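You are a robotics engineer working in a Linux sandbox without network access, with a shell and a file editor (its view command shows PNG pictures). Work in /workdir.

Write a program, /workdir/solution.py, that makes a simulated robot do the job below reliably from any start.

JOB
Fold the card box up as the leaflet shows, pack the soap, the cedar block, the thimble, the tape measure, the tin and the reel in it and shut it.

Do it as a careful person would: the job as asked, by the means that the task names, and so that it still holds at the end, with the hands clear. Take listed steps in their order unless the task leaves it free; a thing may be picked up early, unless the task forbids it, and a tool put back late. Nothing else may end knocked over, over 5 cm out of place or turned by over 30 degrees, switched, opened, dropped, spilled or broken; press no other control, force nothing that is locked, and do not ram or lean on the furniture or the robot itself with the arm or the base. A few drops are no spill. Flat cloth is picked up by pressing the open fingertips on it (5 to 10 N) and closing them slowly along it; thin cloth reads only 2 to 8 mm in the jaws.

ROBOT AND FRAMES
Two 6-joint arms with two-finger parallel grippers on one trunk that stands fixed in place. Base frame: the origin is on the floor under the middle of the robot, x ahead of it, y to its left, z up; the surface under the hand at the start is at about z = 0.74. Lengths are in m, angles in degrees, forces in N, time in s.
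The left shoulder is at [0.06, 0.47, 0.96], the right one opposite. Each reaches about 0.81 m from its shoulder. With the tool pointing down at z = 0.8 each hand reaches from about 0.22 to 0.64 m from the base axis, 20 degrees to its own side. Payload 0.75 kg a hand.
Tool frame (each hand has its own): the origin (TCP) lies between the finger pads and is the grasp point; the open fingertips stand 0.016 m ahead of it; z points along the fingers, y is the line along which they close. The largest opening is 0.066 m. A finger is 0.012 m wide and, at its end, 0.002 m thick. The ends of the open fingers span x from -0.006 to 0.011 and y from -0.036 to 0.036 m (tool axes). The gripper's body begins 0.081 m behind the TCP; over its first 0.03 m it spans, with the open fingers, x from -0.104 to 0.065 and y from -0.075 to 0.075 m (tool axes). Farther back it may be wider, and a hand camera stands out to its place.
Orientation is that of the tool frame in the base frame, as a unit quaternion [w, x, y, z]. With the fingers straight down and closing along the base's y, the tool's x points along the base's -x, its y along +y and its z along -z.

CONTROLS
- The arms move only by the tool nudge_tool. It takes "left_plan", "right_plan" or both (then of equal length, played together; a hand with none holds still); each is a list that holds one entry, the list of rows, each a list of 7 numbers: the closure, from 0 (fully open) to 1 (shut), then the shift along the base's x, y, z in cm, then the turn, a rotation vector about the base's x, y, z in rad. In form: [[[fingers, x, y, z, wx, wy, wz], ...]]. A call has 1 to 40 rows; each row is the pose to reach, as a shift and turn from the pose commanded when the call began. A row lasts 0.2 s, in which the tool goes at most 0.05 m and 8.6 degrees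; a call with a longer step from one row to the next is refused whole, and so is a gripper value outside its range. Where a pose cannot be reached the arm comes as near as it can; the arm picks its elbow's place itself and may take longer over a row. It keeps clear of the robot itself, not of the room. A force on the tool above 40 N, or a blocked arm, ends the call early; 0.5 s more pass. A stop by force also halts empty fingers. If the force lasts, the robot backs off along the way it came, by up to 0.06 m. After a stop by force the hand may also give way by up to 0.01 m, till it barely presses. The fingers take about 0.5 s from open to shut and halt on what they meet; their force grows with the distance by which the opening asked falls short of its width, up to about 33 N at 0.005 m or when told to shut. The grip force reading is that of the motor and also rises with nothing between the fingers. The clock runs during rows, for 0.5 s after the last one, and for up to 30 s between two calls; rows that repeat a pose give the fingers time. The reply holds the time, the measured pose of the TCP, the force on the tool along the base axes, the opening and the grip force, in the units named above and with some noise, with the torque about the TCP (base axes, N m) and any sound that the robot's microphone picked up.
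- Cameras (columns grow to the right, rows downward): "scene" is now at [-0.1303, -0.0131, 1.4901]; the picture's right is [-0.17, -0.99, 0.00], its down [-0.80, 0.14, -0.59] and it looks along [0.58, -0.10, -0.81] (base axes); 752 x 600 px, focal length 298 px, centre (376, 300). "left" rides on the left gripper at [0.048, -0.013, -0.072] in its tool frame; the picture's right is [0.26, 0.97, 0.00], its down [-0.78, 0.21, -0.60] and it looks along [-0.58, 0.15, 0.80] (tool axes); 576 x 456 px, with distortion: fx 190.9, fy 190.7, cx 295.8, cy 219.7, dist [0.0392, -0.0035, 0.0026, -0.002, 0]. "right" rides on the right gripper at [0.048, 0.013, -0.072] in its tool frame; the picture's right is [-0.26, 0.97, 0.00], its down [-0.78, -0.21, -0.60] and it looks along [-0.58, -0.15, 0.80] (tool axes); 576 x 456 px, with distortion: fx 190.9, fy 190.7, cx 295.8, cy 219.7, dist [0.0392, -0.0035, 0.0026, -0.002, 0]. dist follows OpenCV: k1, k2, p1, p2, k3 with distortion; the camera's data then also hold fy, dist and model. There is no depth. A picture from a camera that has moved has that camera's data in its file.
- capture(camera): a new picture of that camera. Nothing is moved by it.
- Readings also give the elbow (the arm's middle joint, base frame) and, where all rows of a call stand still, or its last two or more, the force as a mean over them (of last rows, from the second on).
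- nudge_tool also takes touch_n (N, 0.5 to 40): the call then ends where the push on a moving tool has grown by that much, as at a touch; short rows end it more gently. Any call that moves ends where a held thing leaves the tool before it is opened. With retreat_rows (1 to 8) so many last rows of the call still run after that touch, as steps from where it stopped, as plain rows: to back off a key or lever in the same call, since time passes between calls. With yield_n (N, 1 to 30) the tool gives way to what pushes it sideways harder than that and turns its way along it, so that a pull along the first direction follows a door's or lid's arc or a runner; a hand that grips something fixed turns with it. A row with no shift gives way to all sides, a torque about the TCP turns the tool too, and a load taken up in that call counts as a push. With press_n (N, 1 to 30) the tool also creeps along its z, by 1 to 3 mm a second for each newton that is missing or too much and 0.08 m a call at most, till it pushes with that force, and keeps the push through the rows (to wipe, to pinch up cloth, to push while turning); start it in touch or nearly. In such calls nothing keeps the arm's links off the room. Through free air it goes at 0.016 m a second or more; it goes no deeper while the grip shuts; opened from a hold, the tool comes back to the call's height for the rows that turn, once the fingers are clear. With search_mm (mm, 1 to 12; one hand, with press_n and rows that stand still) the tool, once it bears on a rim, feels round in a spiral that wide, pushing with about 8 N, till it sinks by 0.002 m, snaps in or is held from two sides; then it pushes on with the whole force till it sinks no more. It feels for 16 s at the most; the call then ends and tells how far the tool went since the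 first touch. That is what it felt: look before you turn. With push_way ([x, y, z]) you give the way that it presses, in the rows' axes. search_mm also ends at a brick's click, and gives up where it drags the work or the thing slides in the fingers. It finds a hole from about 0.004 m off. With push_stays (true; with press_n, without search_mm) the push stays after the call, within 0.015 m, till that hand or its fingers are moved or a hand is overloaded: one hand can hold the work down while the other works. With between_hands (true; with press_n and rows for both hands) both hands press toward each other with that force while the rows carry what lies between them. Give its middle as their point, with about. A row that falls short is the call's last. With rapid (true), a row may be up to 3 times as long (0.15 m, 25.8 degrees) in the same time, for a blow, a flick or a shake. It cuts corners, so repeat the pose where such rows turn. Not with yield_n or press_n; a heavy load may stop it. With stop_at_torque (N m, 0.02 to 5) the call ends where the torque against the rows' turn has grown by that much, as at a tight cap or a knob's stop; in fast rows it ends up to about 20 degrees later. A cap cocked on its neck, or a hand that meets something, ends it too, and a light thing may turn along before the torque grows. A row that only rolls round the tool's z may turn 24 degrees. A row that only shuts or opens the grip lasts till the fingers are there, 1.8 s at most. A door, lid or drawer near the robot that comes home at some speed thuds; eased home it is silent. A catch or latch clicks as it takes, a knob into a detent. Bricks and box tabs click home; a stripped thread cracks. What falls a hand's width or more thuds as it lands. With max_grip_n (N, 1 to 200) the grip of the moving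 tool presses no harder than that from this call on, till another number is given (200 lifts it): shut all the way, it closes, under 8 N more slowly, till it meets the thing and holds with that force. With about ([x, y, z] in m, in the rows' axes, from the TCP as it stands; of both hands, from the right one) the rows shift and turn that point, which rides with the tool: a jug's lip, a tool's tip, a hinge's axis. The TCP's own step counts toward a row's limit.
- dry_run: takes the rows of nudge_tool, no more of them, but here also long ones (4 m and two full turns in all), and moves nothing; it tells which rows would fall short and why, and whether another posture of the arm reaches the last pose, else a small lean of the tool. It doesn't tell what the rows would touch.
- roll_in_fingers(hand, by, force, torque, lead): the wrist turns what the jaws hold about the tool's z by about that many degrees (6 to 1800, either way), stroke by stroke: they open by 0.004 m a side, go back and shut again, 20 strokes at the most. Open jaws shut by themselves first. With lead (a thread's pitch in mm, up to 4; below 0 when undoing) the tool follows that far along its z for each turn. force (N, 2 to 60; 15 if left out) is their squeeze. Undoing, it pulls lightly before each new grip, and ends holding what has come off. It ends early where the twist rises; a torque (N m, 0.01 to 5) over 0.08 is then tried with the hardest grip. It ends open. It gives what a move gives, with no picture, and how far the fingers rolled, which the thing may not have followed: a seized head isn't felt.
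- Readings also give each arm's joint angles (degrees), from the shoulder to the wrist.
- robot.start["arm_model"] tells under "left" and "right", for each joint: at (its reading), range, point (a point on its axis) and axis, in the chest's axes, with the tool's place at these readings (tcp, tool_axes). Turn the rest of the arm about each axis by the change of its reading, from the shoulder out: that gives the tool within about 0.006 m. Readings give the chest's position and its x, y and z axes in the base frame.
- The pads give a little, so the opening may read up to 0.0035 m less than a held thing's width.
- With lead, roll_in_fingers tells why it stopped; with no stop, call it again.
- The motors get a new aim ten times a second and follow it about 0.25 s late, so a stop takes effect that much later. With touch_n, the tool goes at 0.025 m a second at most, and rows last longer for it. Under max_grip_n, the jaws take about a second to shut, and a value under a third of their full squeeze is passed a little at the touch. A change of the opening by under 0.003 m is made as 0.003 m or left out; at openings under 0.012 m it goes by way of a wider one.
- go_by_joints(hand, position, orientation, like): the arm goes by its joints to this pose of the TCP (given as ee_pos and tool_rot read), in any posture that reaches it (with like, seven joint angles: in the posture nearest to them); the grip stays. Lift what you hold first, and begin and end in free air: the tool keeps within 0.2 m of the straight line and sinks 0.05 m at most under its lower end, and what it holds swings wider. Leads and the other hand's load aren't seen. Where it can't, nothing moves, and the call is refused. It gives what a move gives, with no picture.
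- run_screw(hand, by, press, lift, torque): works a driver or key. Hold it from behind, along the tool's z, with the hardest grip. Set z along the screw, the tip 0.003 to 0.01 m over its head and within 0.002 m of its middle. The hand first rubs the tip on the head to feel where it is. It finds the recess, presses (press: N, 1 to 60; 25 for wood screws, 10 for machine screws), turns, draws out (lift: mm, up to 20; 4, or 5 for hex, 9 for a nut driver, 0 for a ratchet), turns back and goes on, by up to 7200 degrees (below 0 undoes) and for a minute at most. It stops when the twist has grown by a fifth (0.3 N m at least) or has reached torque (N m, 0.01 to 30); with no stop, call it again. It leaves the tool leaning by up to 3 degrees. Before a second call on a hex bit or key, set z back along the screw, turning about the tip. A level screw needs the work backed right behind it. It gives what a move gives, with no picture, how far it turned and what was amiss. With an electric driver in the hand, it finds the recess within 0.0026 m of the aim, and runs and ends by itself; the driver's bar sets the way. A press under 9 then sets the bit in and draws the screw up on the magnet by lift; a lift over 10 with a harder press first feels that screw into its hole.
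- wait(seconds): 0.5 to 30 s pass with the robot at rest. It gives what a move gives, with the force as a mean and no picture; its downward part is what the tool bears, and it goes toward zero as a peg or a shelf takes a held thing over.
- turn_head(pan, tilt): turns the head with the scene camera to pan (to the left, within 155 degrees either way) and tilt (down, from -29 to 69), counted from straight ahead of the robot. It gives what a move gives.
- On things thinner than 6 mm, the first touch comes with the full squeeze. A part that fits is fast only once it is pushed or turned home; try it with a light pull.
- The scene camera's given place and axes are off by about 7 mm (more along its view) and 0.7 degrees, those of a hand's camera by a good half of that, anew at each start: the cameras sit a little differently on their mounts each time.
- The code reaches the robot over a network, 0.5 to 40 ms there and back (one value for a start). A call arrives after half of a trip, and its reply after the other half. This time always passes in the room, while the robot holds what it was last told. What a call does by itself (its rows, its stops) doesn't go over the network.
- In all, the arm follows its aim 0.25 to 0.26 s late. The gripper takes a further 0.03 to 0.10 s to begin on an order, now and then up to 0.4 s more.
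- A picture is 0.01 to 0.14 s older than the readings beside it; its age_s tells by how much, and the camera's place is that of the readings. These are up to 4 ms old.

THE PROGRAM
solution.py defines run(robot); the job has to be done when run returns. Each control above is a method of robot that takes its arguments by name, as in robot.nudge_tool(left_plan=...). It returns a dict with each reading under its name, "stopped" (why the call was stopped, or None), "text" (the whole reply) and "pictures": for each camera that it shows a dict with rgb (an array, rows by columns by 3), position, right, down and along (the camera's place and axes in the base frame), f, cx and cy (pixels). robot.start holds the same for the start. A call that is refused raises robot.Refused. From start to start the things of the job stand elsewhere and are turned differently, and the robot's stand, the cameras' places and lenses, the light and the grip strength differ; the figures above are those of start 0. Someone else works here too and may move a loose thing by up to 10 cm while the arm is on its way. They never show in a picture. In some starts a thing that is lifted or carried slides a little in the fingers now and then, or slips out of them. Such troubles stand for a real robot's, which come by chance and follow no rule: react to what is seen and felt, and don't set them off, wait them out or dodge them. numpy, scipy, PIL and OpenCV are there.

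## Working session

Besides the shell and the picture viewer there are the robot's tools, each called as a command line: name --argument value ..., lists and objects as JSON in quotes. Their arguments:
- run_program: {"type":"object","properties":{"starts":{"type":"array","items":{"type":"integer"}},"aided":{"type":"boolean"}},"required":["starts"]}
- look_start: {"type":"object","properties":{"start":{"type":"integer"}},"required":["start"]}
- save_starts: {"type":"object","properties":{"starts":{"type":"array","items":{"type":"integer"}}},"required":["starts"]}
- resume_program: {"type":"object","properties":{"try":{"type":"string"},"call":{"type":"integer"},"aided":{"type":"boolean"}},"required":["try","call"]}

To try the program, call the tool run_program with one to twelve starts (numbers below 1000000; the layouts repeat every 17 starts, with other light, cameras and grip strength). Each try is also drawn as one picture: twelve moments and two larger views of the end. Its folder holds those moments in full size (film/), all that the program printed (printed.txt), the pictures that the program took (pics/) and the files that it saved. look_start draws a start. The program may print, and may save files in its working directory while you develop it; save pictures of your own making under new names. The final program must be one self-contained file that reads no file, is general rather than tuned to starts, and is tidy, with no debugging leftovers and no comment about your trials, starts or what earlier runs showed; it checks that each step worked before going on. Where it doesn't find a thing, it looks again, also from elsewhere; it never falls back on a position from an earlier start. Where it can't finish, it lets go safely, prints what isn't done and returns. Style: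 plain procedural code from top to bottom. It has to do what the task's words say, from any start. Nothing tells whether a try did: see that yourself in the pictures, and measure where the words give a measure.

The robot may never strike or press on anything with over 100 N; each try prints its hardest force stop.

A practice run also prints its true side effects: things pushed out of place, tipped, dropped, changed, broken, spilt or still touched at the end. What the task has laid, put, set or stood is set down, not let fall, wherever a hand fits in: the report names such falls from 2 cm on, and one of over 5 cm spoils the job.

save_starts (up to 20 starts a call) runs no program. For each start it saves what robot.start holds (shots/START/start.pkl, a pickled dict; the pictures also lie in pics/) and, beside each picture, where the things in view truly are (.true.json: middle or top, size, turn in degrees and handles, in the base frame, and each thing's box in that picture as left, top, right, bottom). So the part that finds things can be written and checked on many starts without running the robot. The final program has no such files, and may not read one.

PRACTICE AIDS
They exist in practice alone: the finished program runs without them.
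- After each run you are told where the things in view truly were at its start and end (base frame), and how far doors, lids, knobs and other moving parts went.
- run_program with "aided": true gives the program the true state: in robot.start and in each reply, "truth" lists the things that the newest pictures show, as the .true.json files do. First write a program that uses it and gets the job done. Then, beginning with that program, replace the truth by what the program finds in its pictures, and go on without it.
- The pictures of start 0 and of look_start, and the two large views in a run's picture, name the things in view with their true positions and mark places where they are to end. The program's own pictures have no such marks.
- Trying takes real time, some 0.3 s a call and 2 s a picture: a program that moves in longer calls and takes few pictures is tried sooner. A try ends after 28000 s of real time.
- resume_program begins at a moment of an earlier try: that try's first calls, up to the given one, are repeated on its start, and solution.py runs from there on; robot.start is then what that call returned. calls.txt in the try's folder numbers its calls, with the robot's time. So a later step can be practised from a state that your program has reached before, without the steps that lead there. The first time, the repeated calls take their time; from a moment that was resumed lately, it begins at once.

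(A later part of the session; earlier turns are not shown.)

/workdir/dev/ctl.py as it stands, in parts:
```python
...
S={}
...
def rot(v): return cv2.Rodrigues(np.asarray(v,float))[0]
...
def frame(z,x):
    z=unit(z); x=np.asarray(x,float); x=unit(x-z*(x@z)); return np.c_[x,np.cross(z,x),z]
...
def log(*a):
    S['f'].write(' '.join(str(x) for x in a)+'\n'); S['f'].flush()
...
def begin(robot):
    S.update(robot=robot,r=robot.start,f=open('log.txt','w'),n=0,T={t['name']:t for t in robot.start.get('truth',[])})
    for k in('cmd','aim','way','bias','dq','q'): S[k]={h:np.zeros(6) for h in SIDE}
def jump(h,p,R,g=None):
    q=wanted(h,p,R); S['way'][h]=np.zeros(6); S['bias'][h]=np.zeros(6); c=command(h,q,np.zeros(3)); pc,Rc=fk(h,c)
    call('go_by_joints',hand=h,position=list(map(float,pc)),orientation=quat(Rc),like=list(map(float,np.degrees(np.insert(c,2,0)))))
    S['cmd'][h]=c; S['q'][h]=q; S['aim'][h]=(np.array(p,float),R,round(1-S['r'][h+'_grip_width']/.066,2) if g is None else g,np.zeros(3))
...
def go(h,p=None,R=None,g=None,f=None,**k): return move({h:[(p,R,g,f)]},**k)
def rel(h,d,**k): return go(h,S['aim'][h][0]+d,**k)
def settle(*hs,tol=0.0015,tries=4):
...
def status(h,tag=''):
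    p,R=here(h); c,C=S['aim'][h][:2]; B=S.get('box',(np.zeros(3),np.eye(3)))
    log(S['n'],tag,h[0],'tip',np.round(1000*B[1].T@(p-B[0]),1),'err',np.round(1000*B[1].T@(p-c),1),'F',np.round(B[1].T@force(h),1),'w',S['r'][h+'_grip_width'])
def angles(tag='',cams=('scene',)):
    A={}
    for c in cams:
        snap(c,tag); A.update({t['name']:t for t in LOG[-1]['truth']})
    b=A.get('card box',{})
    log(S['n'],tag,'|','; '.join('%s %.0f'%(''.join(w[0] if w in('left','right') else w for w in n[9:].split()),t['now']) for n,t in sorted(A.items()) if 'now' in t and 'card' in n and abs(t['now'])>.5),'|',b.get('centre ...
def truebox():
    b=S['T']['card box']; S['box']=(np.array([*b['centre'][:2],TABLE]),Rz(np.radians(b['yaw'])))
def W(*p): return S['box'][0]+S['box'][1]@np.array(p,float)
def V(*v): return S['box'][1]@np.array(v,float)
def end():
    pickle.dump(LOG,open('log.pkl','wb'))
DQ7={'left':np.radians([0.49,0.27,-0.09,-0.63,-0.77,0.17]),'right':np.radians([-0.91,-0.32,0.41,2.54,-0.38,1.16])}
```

```bash
cd /workdir; ls dev; ls runs | tail -5; cat dev/ctl.py
```

```text
cal1.py
cal2.py
ctl.py
e1.py
e2.py
e3.py
e4.py
e5.py
e6.py
fing.py
fing2.py
kin.py
kinlib.py
leaf.png
lib0.py
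mean.npy
mk.sh
rect.py
sag.py
sheet.py
sheet0.png
sheet1.png
top.py
v.png
009_start7
010_start7
011_start7
012_start7
013_start7
import numpy as np, pickle, cv2
from scipy.spatial.transform import Rotation as Rot
np.set_printoptions(precision=4,suppress=True,linewidth=170)
S={}
LOG=[]
SIDE={'left':1,'right':-1}
LIMITS=np.radians([[-175,175],[-104,70],[2,178],[-175,175],[-105,126],[-175,175]])
FRICTION=np.radians([.30,.62,.47,.19,.14,.26])
STIFF=np.array([70,330,260,30,50,15.])
TIP=np.array([0.003,0,0.016])
TABLE=0.74
def unit(v): v=np.asarray(v,float); return v/np.linalg.norm(v)
def rot(v): return cv2.Rodrigues(np.asarray(v,float))[0]
def rvec(R): return Rot.from_matrix(R).as_rotvec()
def Rz(a): c,s=np.cos(a),np.sin(a); return np.array([[c,-s,0],[s,c,0],[0,0,1]])
def Ry(a): c,s=np.cos(a),np.sin(a); return np.array([[c,0,s],[0,1,0],[-s,0,c]])
def Rx(a): c,s=np.cos(a),np.sin(a); return np.array([[1,0,0],[0,c,-s],[0,s,c]])
def quat(R):
    x,y,z,w=Rot.from_matrix(R).as_quat(); return [w,x,y,z]
def mat(q): return Rot.from_quat([q[1],q[2],q[3],q[0]]).as_matrix()
def frame(z,x):
    z=unit(z); x=np.asarray(x,float); x=unit(x-z*(x@z)); return np.c_[x,np.cross(z,x),z]
def chain(h,q):
    s=SIDE[h]; R0=Rz(-s*q[0]); R1=R0@Ry(q[1]); R2=R1@Ry(q[2]); R3=R2@Rz(-s*q[3]); R=R3@Ry(q[4])@Rz(-s*q[5])
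    sh=np.array([0.06,0.47*s,0.96]); el=sh+R1@[0.05955,0,0.3]; wr=el+0.3*R2[:,2]
    return wr+0.1998*R[:,2],R,np.array([sh,sh,el,wr,wr,wr]),np.array([[0,0,-s],R0[:,1],R0[:,1],-s*R2[:,2],R3[:,1],-s*R[:,2]])
def fk(h,q): return chain(h,q)[:2]
def ik(h,p,R):
    s=SIDE[h]; w=np.array(p)-0.1998*R[:,2]-[0.06,0.47*s,0.96]; a=np.hypot(0.05955,0.3); d=np.linalg.norm(w)
    if d>a+0.3: return None
    q0=-s*np.arctan2(w[1],w[0]); lean=np.arctan2(0.05955,0.3)
    q1=np.arctan2(np.hypot(w[0],w[1]),w[2])-np.arccos((a*a+d*d-0.09)/(2*a*d))-lean
    q2=np.arccos((d*d-a*a-0.09)/(0.6*a))+lean
    M=(Rz(-s*q0)@Ry(q1+q2)).T@R
    return np.array([q0,q1,q2,-s*np.arctan2(M[1,2],M[0,2]),np.arccos(np.clip(M[2,2],-1,1)),-s*np.arctan2(M[2,1],-M[2,0])])
def sag(h,q):
    p,R,pts,ax=chain(h,q); t=ax@np.cross(R[:,2],[0,0,-1.]); ua,fa=np.sin(q[1]+.196),np.sin(q[1]+q[2])
    return np.radians([0,.88*ua+.62*fa+.17*t[1],.6*fa+.1*t[2],.48*t[3],.28*t[4],0])
def log(*a):
    S['f'].write(' '.join(str(x) for x in a)+'\n'); S['f'].flush()
def call(name,**k):
    r=getattr(S['robot'],name)(**k); S['n']+=1
    if 'clock' in r and 'left_ee_pos' in r: S['r']=r
    for t in r.get('truth',[]): S['T'][t['name']]=t
    if r.get('stopped'): log('STOP',S['n'],r['stopped'])
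    for l in r['text'].split('\n'):
        if l.split(':')[0].split('_')[0] not in('clock','left','right','chest position','chest axes','head pan, tilt','taken','truth','stops so far') and 'allow a turn' not in l: log('   !',S['n'],l[:250])
    return r
def read(h,r=None): r=r or S['r']; return np.array(r[h+'_ee_pos']),mat(r[h+'_tool_rot'])
def joints(h,r=None):
    q=ik(h,*read(h,r)); a=np.radians(np.delete((r or S['r'])[h+'_joint angles'],2))
    return a if q is None or np.abs(q-a).max()>.01 else q
def force(h): return np.array(S['r'][h+'_force'])
def here(h):
    p,R=fk(h,joints(h)+S['dq'][h]); return p+R@TIP,R
def wanted(h,p,R):
    q=ik(h,p-R@TIP,R)
    if q is None: raise ValueError(f'out of reach {h} {p} {R[:,2]}')
    return q-S['dq'][h]
def command(h,q,f):
    p,R,pts,ax=chain(h,q)
    c=q-sag(h,q)+FRICTION*S['way'][h]+S['bias'][h]+np.cross(ax,p+R@TIP-pts)@f/STIFF
    if np.any(c<LIMITS[:,0]+.02) or np.any(c>LIMITS[:,1]-.02): raise ValueError(f'joint limit {h} {np.degrees(c)}')
    return c
def begin(robot):
    S.update(robot=robot,r=robot.start,f=open('log.txt','w'),n=0,T={t['name']:t for t in robot.start.get('truth',[])})
    for k in('cmd','aim','way','bias','dq','q'): S[k]={h:np.zeros(6) for h in SIDE}
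def jump(h,p,R,g=None):
    q=wanted(h,p,R); S['way'][h]=np.zeros(6); S['bias'][h]=np.zeros(6); c=command(h,q,np.zeros(3)); pc,Rc=fk(h,c)
    call('go_by_joints',hand=h,position=list(map(float,pc)),orientation=quat(Rc),like=list(map(float,np.degrees(np.insert(c,2,0)))))
    S['cmd'][h]=c; S['q'][h]=q; S['aim'][h]=(np.array(p,float),R,round(1-S['r'][h+'_grip_width']/.066,2) if g is None else g,np.zeros(3))
def send(rows,**k):
    """rows: hand -> list of (joint command, grip)"""
    N=len(next(iter(rows.values())))
    for a in range(0,N,40):
        kw={}
        for h in rows:
            p0,R0=fk(h,S['cmd'][h]); plan=[]
            for c,g in rows[h][a:a+40]:
                p,R=fk(h,c); plan.append([float(g),*map(float,100*(p-p0)),*map(float,rvec(R@R0.T))])
            kw[h+'_plan']=[plan]; S['cmd'][h]=c
        r=call('nudge_tool',**kw,**k)
        if r['stopped']:
            for h in rows:
                if h in r['stopped'] or 'hand' not in r['stopped']:
                    S['cmd'][h]=joints(h); S['q'][h]=joints(h); S['way'][h]=np.zeros(6); S['aim'][h]=here(h)+(S['aim'][h][2],np.zeros(3))
            break
    return r
def move(paths,step=0.02,turn=6,hold=0,**k):
    """paths: hand -> list of (tip, R, grip, force); None keeps a value"""
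    rows={h:[] for h in paths}
    for i in range(max(len(v) for v in paths.values())):
        cur=dict(S['aim']); nxt={}
        for h in paths:
            w=tuple(paths[h][min(i,len(paths[h])-1)])+(None,)*3
            nxt[h]=tuple(cur[h][j] if w[j] is None else np.array(w[j],float) for j in range(4))
        n=max(1,*[int(np.ceil(max(np.linalg.norm(nxt[h][0]-cur[h][0])/step,np.degrees(np.linalg.norm(rvec(nxt[h][1]@cur[h][1].T)))/turn,np.linalg.norm(nxt[h][3]-cur[h][3])/4)-1e-6)) for h in paths])
        for h in paths:
            w=rvec(nxt[h][1]@cur[h][1].T)
            for t in np.arange(1,n+1)/n:
                q=wanted(h,cur[h][0]+t*(nxt[h][0]-cur[h][0]),rot(t*w)@cur[h][1])
                S['way'][h]=np.clip(S['way'][h]+(q-S['q'][h])/0.002,-1,1); S['q'][h]=q
                rows[h].append((command(h,q,cur[h][3]+t*(nxt[h][3]-cur[h][3])),cur[h][2]+t*(nxt[h][2]-cur[h][2])))
            S['aim'][h]=nxt[h]
    for h in paths: rows[h]+=[rows[h][-1]]*hold
    return send(rows,**k)
def go(h,p=None,R=None,g=None,f=None,**k): return move({h:[(p,R,g,f)]},**k)
def rel(h,d,**k): return go(h,S['aim'][h][0]+d,**k)
def settle(*hs,tol=0.0015,tries=4):
    for _ in range(tries):
        rows={}
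        for h in hs:
            if np.linalg.norm(here(h)[0]-S['aim'][h][0])<tol: continue
            e=S['q'][h]-joints(h); act=np.abs(e)>np.radians([.08,.08,.1,.3,.25,.6])
            flip=act&(e*S['way'][h]<0.5*np.abs(e))
            S['way'][h]=np.where(flip,np.sign(e),S['way'][h]); S['bias'][h]=np.clip(S['bias'][h]+np.where(act&~flip,e,0),-FRICTION,FRICTION)
            rows[h]=[(command(h,S['q'][h],S['aim'][h][3]),S['aim'][h][2])]
        if not rows: break
        send(rows)
    for h in hs: S['bias'][h]=S['bias'][h]*0.5
def snap(cam,tag=''):
    r=call('capture',camera=cam); p=r['pictures'][cam]
    LOG.append(dict(cam=cam,tag=tag,n=S['n'],pic=p,r={k:v for k,v in S['r'].items() if k not in('pictures','text','truth')},truth=r.get('truth')))
    return p
def status(h,tag=''):
    p,R=here(h); c,C=S['aim'][h][:2]; B=S.get('box',(np.zeros(3),np.eye(3)))
    log(S['n'],tag,h[0],'tip',np.round(1000*B[1].T@(p-B[0]),1),'err',np.round(1000*B[1].T@(p-c),1),'F',np.round(B[1].T@force(h),1),'w',S['r'][h+'_grip_width'])
def angles(tag='',cams=('scene',)):
    A={}
    for c in cams:
        snap(c,tag); A.update({t['name']:t for t in LOG[-1]['truth']})
    b=A.get('card box',{})
    log(S['n'],tag,'|','; '.join('%s %.0f'%(''.join(w[0] if w in('left','right') else w for w in n[9:].split()),t['now']) for n,t in sorted(A.items()) if 'now' in t and 'card' in n and abs(t['now'])>.5),'|',b.get('centre'),b.get('yaw'),b.get('tilt'))
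def truebox():
    b=S['T']['card box']; S['box']=(np.array([*b['centre'][:2],TABLE]),Rz(np.radians(b['yaw'])))
def W(*p): return S['box'][0]+S['box'][1]@np.array(p,float)
def V(*v): return S['box'][1]@np.array(v,float)
def end():
    pickle.dump(LOG,open('log.pkl','wb'))
DQ7={'left':np.radians([0.49,0.27,-0.09,-0.63,-0.77,0.17]),'right':np.radians([-0.91,-0.32,0.41,2.54,-0.38,1.16])}
```

```bash
cd /workdir; cat dev/e5.py; cat dev/e6.py; cat dev/mk.sh; cat dev/sheet.py
```

```text
def run(robot):
    begin(robot); S['dq']=DQ7; truebox()
    try: work()
    except ValueError as e: log('ERR',e)
    end()
def ang(n): return S['T']['card box '+n]['now']
def work():
    L,R_='left','right'
    RR=frame(V(0,-.8,-1),V(0,1,0)); RL=frame(V(-.15,.6,-1),V(0,-1,0))
    jump(R_,W(0,.12,.15),RR); jump(L,W(.13,-.06,.15),RL)
    go(R_,W(0.0,.05,.012)); settle(R_); go(R_,W(0,.05,.005),f=[0,0,-24],step=.003); status(R_)
    for tx,ty,F in((.15,.6,8),(.15,.6,14),(.5,.6,12)):
        if ang('right side')>12: break
        RL=frame(V(-tx,ty,-1),V(0,-1,0)); o=RL[:,1]*np.sign(RL[:,1]@V(1,0,0))*.033
        log('variant',tx,ty,F)
        move({L:[(W(.16,-.05,.05)-o,None,0,[0,0,0]),(W(.16,-.05,.05)-o,RL),(W(.153,-.05,.012)-o,)]}); settle(L)
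        go(L,W(.153,-.05,.002)-o,f=[0,0,-2],step=.003)
        go(L,W(.145,-.05,.002)-o,f=V(-F,0,-5),step=.002)
        for z in range(-2,22,1):
            go(L,W(.145,-.05,.002+z*.001)-o,f=V(-F,0,0)); snap('left'); p=S['box'][1].T@(here(L)[0]+o-S['box'][0])
            log(z,np.round(p*1000,1),np.round(S['box'][1].T@force(L),1),ang('right side'),S['T']['card box']['centre'])
            if p[0]<.137 and ang('right side')<5: break
        truebox()
def run(robot):
    begin(robot); S['dq']=DQ7; rng=np.random.default_rng(1); D=[]
    h='left'; jump('right',[.3,-.4,.95],frame([0,0,-1],[-1,0,0]))
    for p,z in (([.29,.2],[.15,-.6,-1]),([.62,.17],[.5,-.9,-1]),([.30,.24],[0,0,-1])):
        R=frame(z,[0,1,0]); jump(h,[*p,.85],R); go(h,[*p,.755],g=1); go(h,[*p,.742],f=[0,0,-15],step=.003)
        for i in range(16):
            f=np.array([rng.uniform(-8,8),rng.uniform(-8,8),rng.uniform(-22,-8)]); go(h,f=f,hold=2); log(i,np.round(f),force(h),np.round(1000*(here(h)[0]-S['aim'][h][0]))) if i<4 else 0
            q=joints(h); pp,R,pts,ax=chain(h,q); F=force(h); T=np.array(S['r'][h+'_wrist_torque'])
            D.append((q-S['cmd'][h]-sag(h,q),np.cross(ax,pp-pts)@F+ax@T,np.cross(ax,pp+R@TIP-pts)@F,f,F))
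        go(h,f=[0,0,0]); go(h,[*p,.85])
    E,T,T2,f,F=[np.array(x) for x in zip(*D)]
    for j in range(6):
        for t in (T,):
            c=np.polyfit(E[:,j],t[:,j],1); log(j,c,np.std(np.polyval(c,E[:,j])-t[:,j]),np.std(t[:,j]),np.degrees(np.std(E[:,j])))
    pickle.dump(D,open('k.pkl','wb'))
#!/bin/bash
# mk.sh libs... : concatenates into solution.py
cd /workdir/dev; cat "$@" > ../solution.py
import sys,glob,os
from PIL import Image, ImageDraw
def last(): return sorted(glob.glob('/workdir/runs/*'))[-1]
# sheet.py run pattern cols scale [crop] [a:b]
run=sys.argv[1]; run=last() if run=='-' else glob.glob(f'/workdir/runs/{run}*')[0]
fs=[f for f in sorted(glob.glob(f'{run}/pics/*{sys.argv[2]}*.png')) if not os.path.basename(f).startswith('000')] if sys.argv[2]!='film' else sorted(glob.glob(f'{run}/film/*.png'))
cols=int(sys.argv[3]); sc=float(sys.argv[4])
crop=tuple(map(int,sys.argv[5].split(','))) if len(sys.argv)>5 and sys.argv[5]!='-' else None
if len(sys.argv)>6:
    fs=eval(f'fs[{sys.argv[6]}]') if ':' in sys.argv[6] else [fs[int(i)] for i in sys.argv[6].split(',')]
ims=[Image.open(f).convert('RGB') for f in fs]
if crop: ims=[i.crop(crop) if 'scene' in f or 'film' in f or sys.argv[2] in('left','right') else i for i,f in zip(ims,fs)]
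w,h=int(ims[0].width*sc),int(ims[0].height*sc)
W=Image.new('RGB',(w*cols,h*((len(ims)+cols-1)//cols)))
for j,(im,f) in enumerate(zip(ims,fs)):
    im=im.resize((w,h),Image.LANCZOS).point(lambda v:255*(v/255)**0.7); ImageDraw.Draw(im).text((3,3),os.path.basename(f)[:-4],fill=(255,255,0)); W.paste(im,(w*(j%cols),h*(j//cols)))
W.save('/workdir/dev/v.png'); print(len(fs),W.size)
```

View /workdir/start0/pics/000_scene.png

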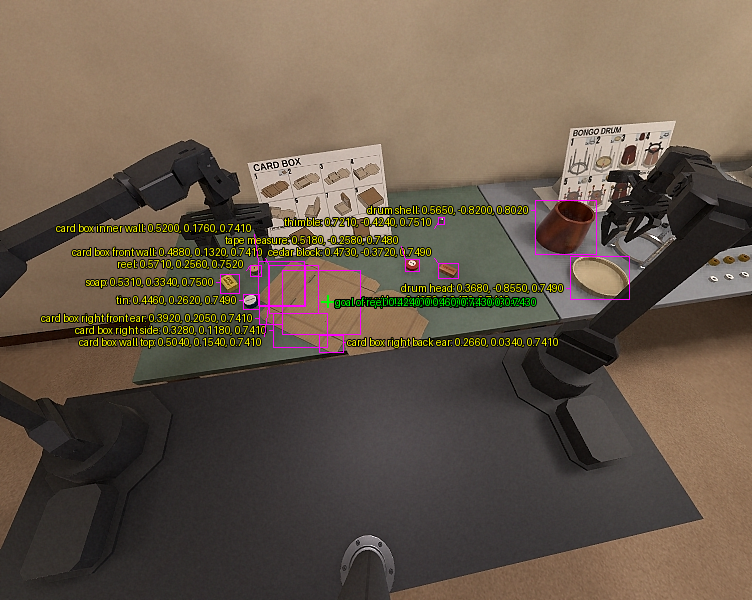

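View /workdir/dev/leaf.png

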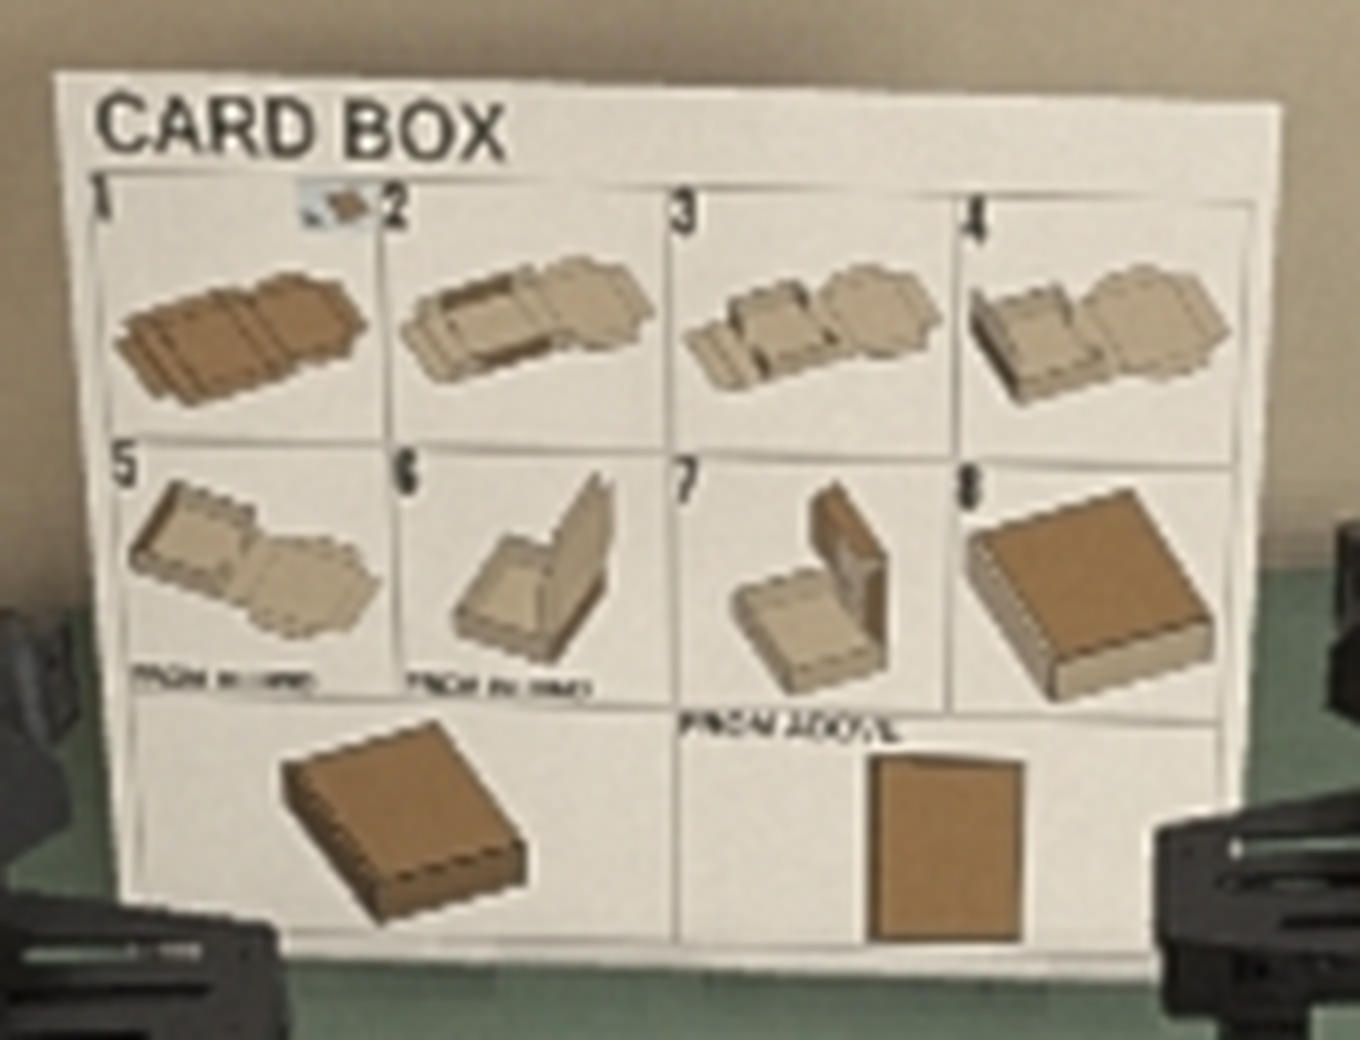

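```bash
cd /workdir; ls runs/012_start7 runs/012_start7/film; cat runs/012_start7/log.txt | head -70; cat dev/cal1.py; cat shots/7/pics/*scene*.true.json | head -120
```

```text
runs/012_start7:
calls.txt
film
film.png
log.txt
pics
printed.txt
solution.py

runs/012_start7/film:
00_0s.png
01_12s.png
02_17s.png
03_30s.png
04_42s.png
05_54s.png
06_61s.png
07_73s.png
08_85s.png
09_98s.png
10_104s.png
11_116s.png
STOP 5 stopped in row 3 (left hand): the force on the tool passed its limit at 42 N (the readings are from after the stop); the commanded pose is now the measured one
   ! 5 stops so far: 1, the hardest at 42 N
   ! 5 stopped in row 3 (left hand): the force on the tool passed its limit at 42 N (the readings are from after the stop); the commanded pose is now the measured one
   ! 6 stops so far: 1, the hardest at 42 N
   ! 7 stops so far: 1, the hardest at 42 N
   ! 8 stops so far: 1, the hardest at 42 N
   ! 9 stops so far: 1, the hardest at 42 N
   ! 10 stops so far: 1, the hardest at 42 N
   ! 11 stops so far: 1, the hardest at 42 N
   ! 12 stops so far: 1, the hardest at 42 N
   ! 13 stops so far: 1, the hardest at 42 N
   ! 14 stops so far: 1, the hardest at 42 N
   ! 15 stops so far: 1, the hardest at 42 N
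   ! 16 stops so far: 1, the hardest at 42 N
   ! 17 stops so far: 1, the hardest at 42 N
   ! 18 stops so far: 1, the hardest at 42 N
   ! 19 stops so far: 1, the hardest at 42 N
   ! 20 stops so far: 1, the hardest at 42 N
   ! 21 stops so far: 1, the hardest at 42 N
   ! 22 stops so far: 1, the hardest at 42 N
   ! 23 stops so far: 1, the hardest at 42 N
   ! 24 stops so far: 1, the hardest at 42 N
   ! 25 stops so far: 1, the hardest at 42 N
   ! 26 stops so far: 1, the hardest at 42 N
   ! 27 stops so far: 1, the hardest at 42 N
   ! 28 stops so far: 1, the hardest at 42 N
   ! 29 stops so far: 1, the hardest at 42 N
   ! 30 stops so far: 1, the hardest at 42 N
   ! 31 stops so far: 1, the hardest at 42 N
   ! 32 stops so far: 1, the hardest at 42 N
   ! 33 stops so far: 1, the hardest at 42 N
   ! 34 stops so far: 1, the hardest at 42 N
   ! 35 stops so far: 1, the hardest at 42 N
   ! 36 stops so far: 1, the hardest at 42 N
   ! 37 stops so far: 1, the hardest at 42 N
   ! 38 stops so far: 1, the hardest at 42 N
   ! 39 stops so far: 1, the hardest at 42 N
   ! 40 stops so far: 1, the hardest at 42 N
   ! 41 stops so far: 1, the hardest at 42 N
   ! 42 stops so far: 1, the hardest at 42 N
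   ! 43 stops so far: 1, the hardest at 42 N
   ! 44 stops so far: 1, the hardest at 42 N
   ! 45 stops so far: 1, the hardest at 42 N
   ! 46 stops so far: 1, the hardest at 42 N
   ! 47 stops so far: 1, the hardest at 42 N
   ! 48 stops so far: 1, the hardest at 42 N
   ! 49 stops so far: 1, the hardest at 42 N
   ! 50 stops so far: 1, the hardest at 42 N
   ! 51 stops so far: 1, the hardest at 42 N
   ! 52 stops so far: 1, the hardest at 42 N
   ! 53 stops so far: 1, the hardest at 42 N
   ! 54 stops so far: 1, the hardest at 42 N
   ! 55 stops so far: 1, the hardest at 42 N
   ! 56 stops so far: 1, the hardest at 42 N
   ! 57 stops so far: 1, the hardest at 42 N
   ! 58 stops so far: 1, the hardest at 42 N
   ! 59 stops so far: 1, the hardest at 42 N
   ! 60 stops so far: 1, the hardest at 42 N
   ! 61 stops so far: 1, the hardest at 42 N
   ! 62 stops so far: 1, the hardest at 42 N
   ! 63 stops so far: 1, the hardest at 42 N
   ! 64 stops so far: 1, the hardest at 42 N
0 [66.9881 -0.2585] 0.6154611010930996 1.5456214011610474 1.2126619695034913
0 [66.7685 -0.2593] 0.6206061835621746 1.5434211583197386 1.2126619695034913
1 [27.8068 -3.6969] 3.885682244284009 3.893910733005544 0.5213271913693356
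1 [31.3637 -3.5676] 3.9006277689999016 3.911053011763525 0.5213271913693356
2 [231.1973   0.4705] 0.9718330601066821 2.1271051654577486 0.46890900302146105
2 [232.8467   0.4916] 0.9789589692597338 2.142369034066082 0.46890900302146105
3 [32.2498  0.2191] 0.33515645403792343 0.5328115609727203 0.7358707355236025
3 [33.3501  0.2301] 0.3529764703143735 0.5550289663368637 0.7358707355236025
import pickle, numpy as np, cv2, sys
from scipy.spatial.transform import Rotation as Rot
from scipy.optimize import least_squares
from scipy.ndimage import map_coordinates, gaussian_filter1d
np.set_printoptions(precision=2,suppress=True,linewidth=170)
HALF=[(0,-.1835),(.035,-.1835),(.036,-.186),(.069,-.186),(.070,-.1835),(.090,-.1835),(.0935,-.1365),(.0965,-.1295),(.0965,-.0815),(.0995,-.0785),(.0995,-.1365),(.130,-.1365),(.1415,-.120),(.143,-.0785),(.145,-.0785),(.145,.0785),(.143,.0785),(.142,.116),(.131,.1325),(.0995,.1325),(.0995,.0785),(.0965,.0815),(.0965,.1297),(.0917,.133),(.110,.146),(.124,.163),(.1317,.178),(.1317,.258),(.0917,.275),(.0917,.2828),(.086,.2828),(.075,.322),(0,.322)]
def outline(half=HALF,ds=0.003):
    poly=np.array(half+[(-x,y) for x,y in half[-2:0:-1]])
    polys=[poly]+[np.array([(s*.0525-.0185,-.0770),(s*.0525-.0185,-.0720),(s*.0525+.0185,-.0720),(s*.0525+.0185,-.0770)]) for s in(1,-1)]
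    P=[];N=[]
    for poly in polys:
      for a,b in zip(poly,np.roll(poly,-1,0)):
        L=np.linalg.norm(b-a); n=int(L/ds)
        if L<0.006: continue
        for t in (np.arange(n)+.5)/n: P.append(a+t*(b-a)); N.append([(b-a)[1]/L,-(b-a)[0]/L])
    return np.array(P),np.array(N),polys
def project(p,P,pos,R):
    c=(P-pos)@R; z=np.maximum(c[...,2],1e-3); x=c[...,0]/z; y=c[...,1]/z
    if 'dist' in p:
        k1,k2,p1,p2,k3=p['dist']; r2=np.minimum(x*x+y*y,5); f=1+k1*r2+k2*r2*r2
        x,y=x*f+2*p1*x*y+p2*(r2+2*x*x),y*f+p1*(r2+2*y*y)+2*p2*x*y
    return np.stack([p['cx']+p['f']*x-.5,p['cy']+p.get('fy',p['f'])*y-.5],-1),c[...,2]
def fit(p,c,yaw,x0=np.zeros(6),half=HALF,ranges=(30,20,12,8,5,3,3)):
    P2,N2,_=outline(half); B=Rot.from_euler('z',yaw).as_matrix()
    P=np.c_[P2,0*P2[:,0]]@B.T+[c[0],c[1],0.743]; N=np.c_[N2,0*P2[:,0]]@B.T
    R0=np.c_[p['right'],p['down'],p['along']]; R0=Rot.from_matrix(R0).as_matrix(); p0=p['position']
    im=cv2.GaussianBlur(p['rgb'].astype(np.float32),(0,0),0.8)
    feat=np.log(im[...,0]+10)*2-np.log(im[...,1]+10)*1.5
    dark=cv2.erode(cv2.morphologyEx((im.sum(-1)>110).astype(np.uint8),cv2.MORPH_CLOSE,np.ones((7,7))),np.ones((7,7))).astype(np.float32)
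    x=x0.copy()
    cam=lambda x:(p0+x[:3],Rot.from_rotvec(x[3:]).as_matrix()@R0)
    for rg in ranges:
        uv,z=project(p,P,*cam(x)); uv2,_=project(p,P+N*0.001,*cam(x)); uv3,_=project(p,P+np.cross([0,0,1],N)*0.001,*cam(x))
        t=uv3-uv; t/=np.linalg.norm(t,axis=1)[:,None]+1e-9; n=np.c_[t[:,1],-t[:,0]]; n*=np.sign(((uv2-uv)*n).sum(1))[:,None]
        s=np.arange(-rg,rg+.1,.25); q=uv[:,None]+s[None,:,None]*n[:,None]
        v=map_coordinates(feat,[q[...,1],q[...,0]],order=1,mode='nearest'); ok=map_coordinates(dark,[q[...,1],q[...,0]],order=0)
        g=-gaussian_filter1d(v,3,axis=1,order=1)*4*ok; j=(g*(1-.4*np.abs(s)/rg)).argmax(1); gm=g[np.arange(len(j)),j]
        m=(gm>0.03)&(z>0.02)&(ok[:,len(s)//2]>0)&(j>0)&(j<len(s)-1); tg=uv+s[j][:,None]*n
        w=np.clip(0.15/z[m],0,1)**0*1.0
        f=lambda x:np.r_[((project(p,P[m],*cam(x))[0]-tg[m])*n[m]).sum(1),x[:3]/0.01,x[3:]/0.06]
        r=least_squares(f,x,loss='cauchy',f_scale=max(rg/5,.7),x_scale=[.01]*3+[.05]*3); x=r.x
    return x,np.median(np.abs(r.fun)),m.sum(),cam(x)
if __name__=='__main__':
    L=pickle.load(open(sys.argv[1]+'/log.pkl','rb')); b=[t for t in L[0]['truth'] if t['name']=='card box'][0]
    out=[];res=[];x=np.zeros(6)
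    for e in L:
        p=e['pic']; h=e['cam']
        best=None
        for x0 in [np.zeros(6),x]:
            r=fit(p,b['centre'],np.radians(b['yaw']),x0)
            if best is None or r[1]/r[2]<best[1]/best[2]: best=r
        x,med,n,(pos,R)=best
        if h!='scene':
            q=e['r'][h+'_tool_rot']; T=Rot.from_quat(q[1:]+q[:1]).as_matrix(); tcp=np.array(e['r'][h+'_ee_pos'])
            dt=pos+Rot.from_rotvec(x[3:]).apply(tcp-p['position'])-tcp
            print(h,np.round(e['r'][h+'_joint angles']),'dTCP',dt*1000,'rot',np.degrees(x[3:]),'tool',np.degrees(T.T@x[3:]),'%.2f %d'%(med,n))
        else: print(h,x[:3]*1000,np.degrees(x[3:]),med,n)
        res.append((pos,R,med,n))
        r_=0.0004;X,Y=np.meshgrid(np.arange(-0.16,0.16,r_),np.arange(-0.2,0.34,r_),indexing='ij'); y=np.radians(b['yaw'])
        P=np.stack([b['centre'][0]+X*np.cos(y)-Y*np.sin(y),b['centre'][1]+X*np.sin(y)+Y*np.cos(y),0*X+0.743],-1)
        uv,z=project(p,P,pos,R); uv=uv.astype(np.float32); im=cv2.remap(p['rgb'],uv[...,0],uv[...,1],cv2.INTER_CUBIC).astype(np.float32)
        w=cv2.erode(cv2.morphologyEx(((im.sum(-1)>110)&(z>.02)).astype(np.uint8),cv2.MORPH_CLOSE,np.ones((15,15))),np.ones((15,15)))*(pos[2]-.743)**2/np.linalg.norm(P-pos,axis=-1)**6*(med<0.6)
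        out.append((im,w))
    m=sum(i*w[...,None] for i,w in out)/(sum(w for i,w in out)[...,None]+1e-9)
    m=np.clip(255*(np.clip(m,0,255)/200)**.8,0,255).astype(np.uint8).copy()
    for poly in outline()[2]:
        for a in poly: cv2.circle(m,(int((a[1]+.2)/r_),int((a[0]+.16)/r_)),2,(255,0,0),-1)
    cv2.imwrite('dev/v.png',m[...,::-1]); pickle.dump(res,open(sys.argv[1]+'/fit.pkl','wb'))
{"time_s": 0.0, "things": [{"name": "card box", "centre": [0.451, 0.01, 0.741], "size": [0.193, 0.163, 0.003], "yaw": -174.0, "tilt": 0, "foot_top_z": [0.74, 0.743], "box": [309, 329, 385, 401]}, {"name": "soap", "centre": [0.57, 0.316, 0.75], "size": [0.058, 0.036, 0.02], "yaw": -145.0, "tilt": 0, "foot_top_z": [0.74, 0.76], "box": [217, 326, 240, 344]}, {"name": "card box inside", "top": [0.451, 0.009, 0.743], "size": [0.166, 0.126], "yaw": -174.0}, {"name": "cedar block", "centre": [0.404, -0.362, 0.749], "size": [0.056, 0.03, 0.018], "yaw": -159.0, "tilt": 0, "foot_top_z": [0.74, 0.758], "box": [484, 352, 508, 376]}, {"name": "thimble", "centre": [0.612, -0.432, 0.751], "size": [0.019, 0.019, 0.023], "yaw": -69.0, "tilt": 0, "foot_top_z": [0.74, 0.763], "box": [491, 299, 499, 308]}, {"name": "tape measure", "centre": [0.283, -0.286, 0.748], "size": [0.05, 0.046, 0.017], "yaw": -47.0, "tilt": 0, "foot_top_z": [0.74, 0.757], "box": [469, 401, 491, 422]}, {"name": "tin", "centre": [0.456, 0.268, 0.749], "size": [0.042, 0.042, 0.019], "yaw": 136.0, "tilt": 0, "foot_top_z": [0.74, 0.759], "box": [230, 357, 249, 375]}, {"name": "reel", "centre": [0.378, 0.354, 0.752], "size": [0.03, 0.03, 0.024], "yaw": -112.0, "tilt": 0, "foot_top_z": [0.74, 0.764], "box": [187, 388, 204, 405]}, {"name": "card box inner wall", "centre": [0.434, 0.17, 0.741], "handles": [[0.432, 0.185, 0.741]], "moves":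 "turns", "axis": [0.99, 0.11, 0.0], "pivot": [0.436, 0.146, 0.741], "now": 0.0, "shut_open": [90.0, 0.0], "box": [269, 342, 292, 407]}, {"name": "card box wall top", "centre": [0.437, 0.143, 0.741], "moves": "turns", "axis": [0.99, 0.11, 0.0], "pivot": [0.437, 0.139, 0.741], "now": -0.0, "shut_open": [90.0, 0.0], "box": [288, 342, 295, 404]}, {"name": "card box front wall", "centre": [0.44, 0.116, 0.741], "moves": "turns", "axis": [0.99, 0.11, 0.0], "pivot": [0.442, 0.092, 0.741], "now": -0.0, "shut_open": [90.0, 0.0], "box": [291, 338, 316, 406]}, {"name": "card box right front ear", "centre": [0.32, 0.104, 0.741], "handles": [[0.321, 0.127, 0.741]], "moves": "turns", "axis": [0.99, 0.11, 0.0], "pivot": [0.322, 0.075, 0.741], "now": -0.0, "shut_open": [90.0, 0.0], "box": [291, 402, 320, 422]}, {"name": "card box right side", "centre": [0.331, -0.003, 0.741], "moves": "turns", "axis": [-0.11, 0.99, 0.0], "pivot": [0.355, 0.0, 0.741], "now": 0.0, "shut_open": [90.0, 0.0], "box": [317, 389, 389, 420]}, {"name": "card box left front ear", "centre": [0.559, 0.13, 0.741], "handles": [[0.547, 0.152, 0.741]], "moves": "turns", "axis": [0.99, 0.11, 0.0], "pivot": [0.563, 0.101, 0.741], "now": -0.0, "shut_open": [90.0, 0.0], "box": [287, 325, 310, 341]}, {"name": "card box right back ear", "centre": [0.343, -0.107, 0.741], "handles": [[0.349, -0.127, 0.741]], "moves": "turns", "axis": [-0.99, -0.11, 0.0], "pivot": [0.339, -0.081, 0.741], "now": 0.0, "shut_open": [90.0, 0.0], "box": [384, 386, 411, 406]}, {"name": "card box left side", "centre": [0.571, 0.024, 0.741], "moves": "turns", "axis": [0.11, -0.99, 0.0], "pivot": [0.547, 0.021, 0.741], "now": 0.0, "shut_open": [90.0, 0.0], "box": [309, 316, 368, 338]}]}
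```

```bash
cd /workdir; sed -i 's/STIFF=np.array(\[70,330,260,30,50,15.\])/STIFF=np.array([80,290,245,28,70,15.])/' dev/ctl.py
sed -i "s/'truth','stops so far')/'truth','stops so far','stops')/; s/and 'allow a turn' not in l/and 'allow a turn' not in l and 'stops so far' not in l/" dev/ctl.py
cat > dev/e7.py <<'E'
def run(robot):
    begin(robot); S['dq']=DQ7; truebox()
    try: work()
    except ValueError as e: log('ERR',e)
    end()
def ang(n): return S['T']['card box '+n]['now']
def work():
    L,R_='left','right'
    jump(R_,[.3,-.4,.95],frame([0,0,-1],[-1,0,0]))
    R0=frame(V(0,.4,-1),V(0,-1,0)); y=-.03
    def pose(roll,w):
        Q=rot(V(0,-1,0)*np.radians(roll)); return W(.089,y,.005)+Q@V(w/2,0,0),Q@R0
    p,R=pose(-3,.064); jump(L,p+[0,0,.1],R); go(L,p+[0,0,.012],g=0.03); settle(L); status(L)
    go(L,p,f=[0,0,-18],step=.003,hold=1); status(L)
    p,R=pose(-3,.056); go(L,p,g=1,max_grip_n=8,hold=5); status(L); angles('',('left',))
    for roll in(0,4,8,12,18,24,30,36,42):
        p,R=pose(roll,min(.056,S['r']['left_grip_width'])); go(L,p,R,turn=3); status(L,str(roll)); angles('',('left',))
    go(L,g=0,f=[0,0,0],hold=2); angles('',('left',)); rel(L,[0,0,.08]); angles('',('left','scene'))
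E
dev/mk.sh ctl.py e7.py
```

```text
(no output)
```

run_program --starts '[7]' --aided true

```text
start 7: the program ran to its end; ended at 22 s after 31 calls; force stops 1, the hardest at 42 N; side effects: none; picture: runs/014_start7/film.png
truly, at the start (base frame, m): card box middle [0.451, 0.01, 0.741], turned -174.0 degrees; soap middle [0.57, 0.316, 0.75], turned -145.0 degrees; card box inside top [0.451, 0.009, 0.743], turned -174.0 degrees; cedar block middle [0.404, -0.362, 0.749], turned -159.0 degrees; thimble middle [0.612, -0.432, 0.751], turned -69.0 degrees; tape measure middle [0.283, -0.286, 0.748], turned -47.0 degrees; tin middle [0.456, 0.268, 0.749], turned 136.0 degrees; reel middle [0.378, 0.354, 0.752], turned -112.0 degrees; card box inner wall middle [0.434, 0.17, 0.741], turned to 0.0 degrees (shut 90.0, open 0.0); card box wall top middle [0.437, 0.143, 0.741], turned to -0.0 degrees (shut 90.0, open 0.0); card box front wall middle [0.44, 0.116, 0.741], turned to -0.0 degrees (shut 90.0, open 0.0); card box right front ear middle [0.32, 0.104, 0.741], turned to -0.0 degrees (shut 90.0, open 0.0); card box right side middle [0.331, -0.003, 0.741], turned to 0.0 degrees (shut 90.0, open 0.0); card box left front ear middle [0.559, 0.13, 0.741], turned to -0.0 degrees (shut 90.0, open 0.0); card box right back ear middle [0.343, -0.107, 0.741], turned to 0.0 degrees (shut 90.0, open 0.0); card box left side middle [0.571, 0.024, 0.741], turned to 0.0 degrees (shut 90.0, open 0.0)
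truly, at the end (base frame, m): card box middle [0.451, 0.006, 0.742], turned -173.0 degrees; soap middle [0.57, 0.316, 0.75], turned -145.0 degrees; card box inside top [0.451, 0.004, 0.743], turned -173.0 degrees; cedar block middle [0.404, -0.362, 0.749], turned -159.0 degrees; thimble middle [0.612, -0.432, 0.751], turned -69.0 degrees; tape measure middle [0.283, -0.286, 0.748], turned -47.0 degrees; tin middle [0.456, 0.268, 0.749], turned 136.0 degrees; reel middle [0.378, 0.354, 0.752], turned -112.0 degrees; card box right side middle [0.331, -0.009, 0.742], turned to 0.9 degrees (shut 90.0, open 0.0); card box right front ear middle [0.318, 0.098, 0.742], turned to 0.0 degrees (shut 90.0, open 0.0); card box front wall middle [0.438, 0.111, 0.742], turned to 0.1 degrees (shut 90.0, open 0.0); card box wall top middle [0.435, 0.138, 0.742], turned to -0.0 degrees (shut 90.0, open 0.0); card box right back ear middle [0.344, -0.113, 0.742], turned to 0.0 degrees (shut 90.0, open 0.0); card box inner wall middle [0.431, 0.165, 0.742], turned to -0.0 degrees (shut 90.0, open 0.0); card box back wall middle [0.464, -0.099, 0.742], turned to 0.0 degrees (shut 90.0, open 0.0); card box left side middle [0.571, 0.021, 0.742], turned to 0.0 degrees (shut 90.0, open 0.0)
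truly, parts that move: card box inner wall turns from 90 (shut) to 0 (open) degrees: 0 at the start, 0 to 0 on the way, -0 at the end; card box wall top turns from 90 (shut) to 0 (open) degrees: -0 at the start, -0 to -0 on the way, -0 at the end; card box front wall turns from 90 (shut) to 0 (open) degrees: -0 at the start, -0 to 0.1 on the way, 0.1 at the end; card box right front ear turns from 90 (shut) to 0 (open) degrees: -0 at the start, -0 to -0 on the way, 0 at the end; card box right side turns from 90 (shut) to 0 (open) degrees: 0 at the start, 0 to 14.5 on the way, 0.9 at the end; card box left front ear turns from 90 (shut) to 0 (open) degrees: -0 at the start, -0 to -0 on the way, -0 at the end; card box right back ear turns from 90 (shut) to 0 (open) degrees: 0 at the start, 0 to 0 on the way, 0 at the end; card box left side turns from 90 (shut) to 0 (open) degrees: 0 at the start, 0 to 0 on the way, 0 at the end
```

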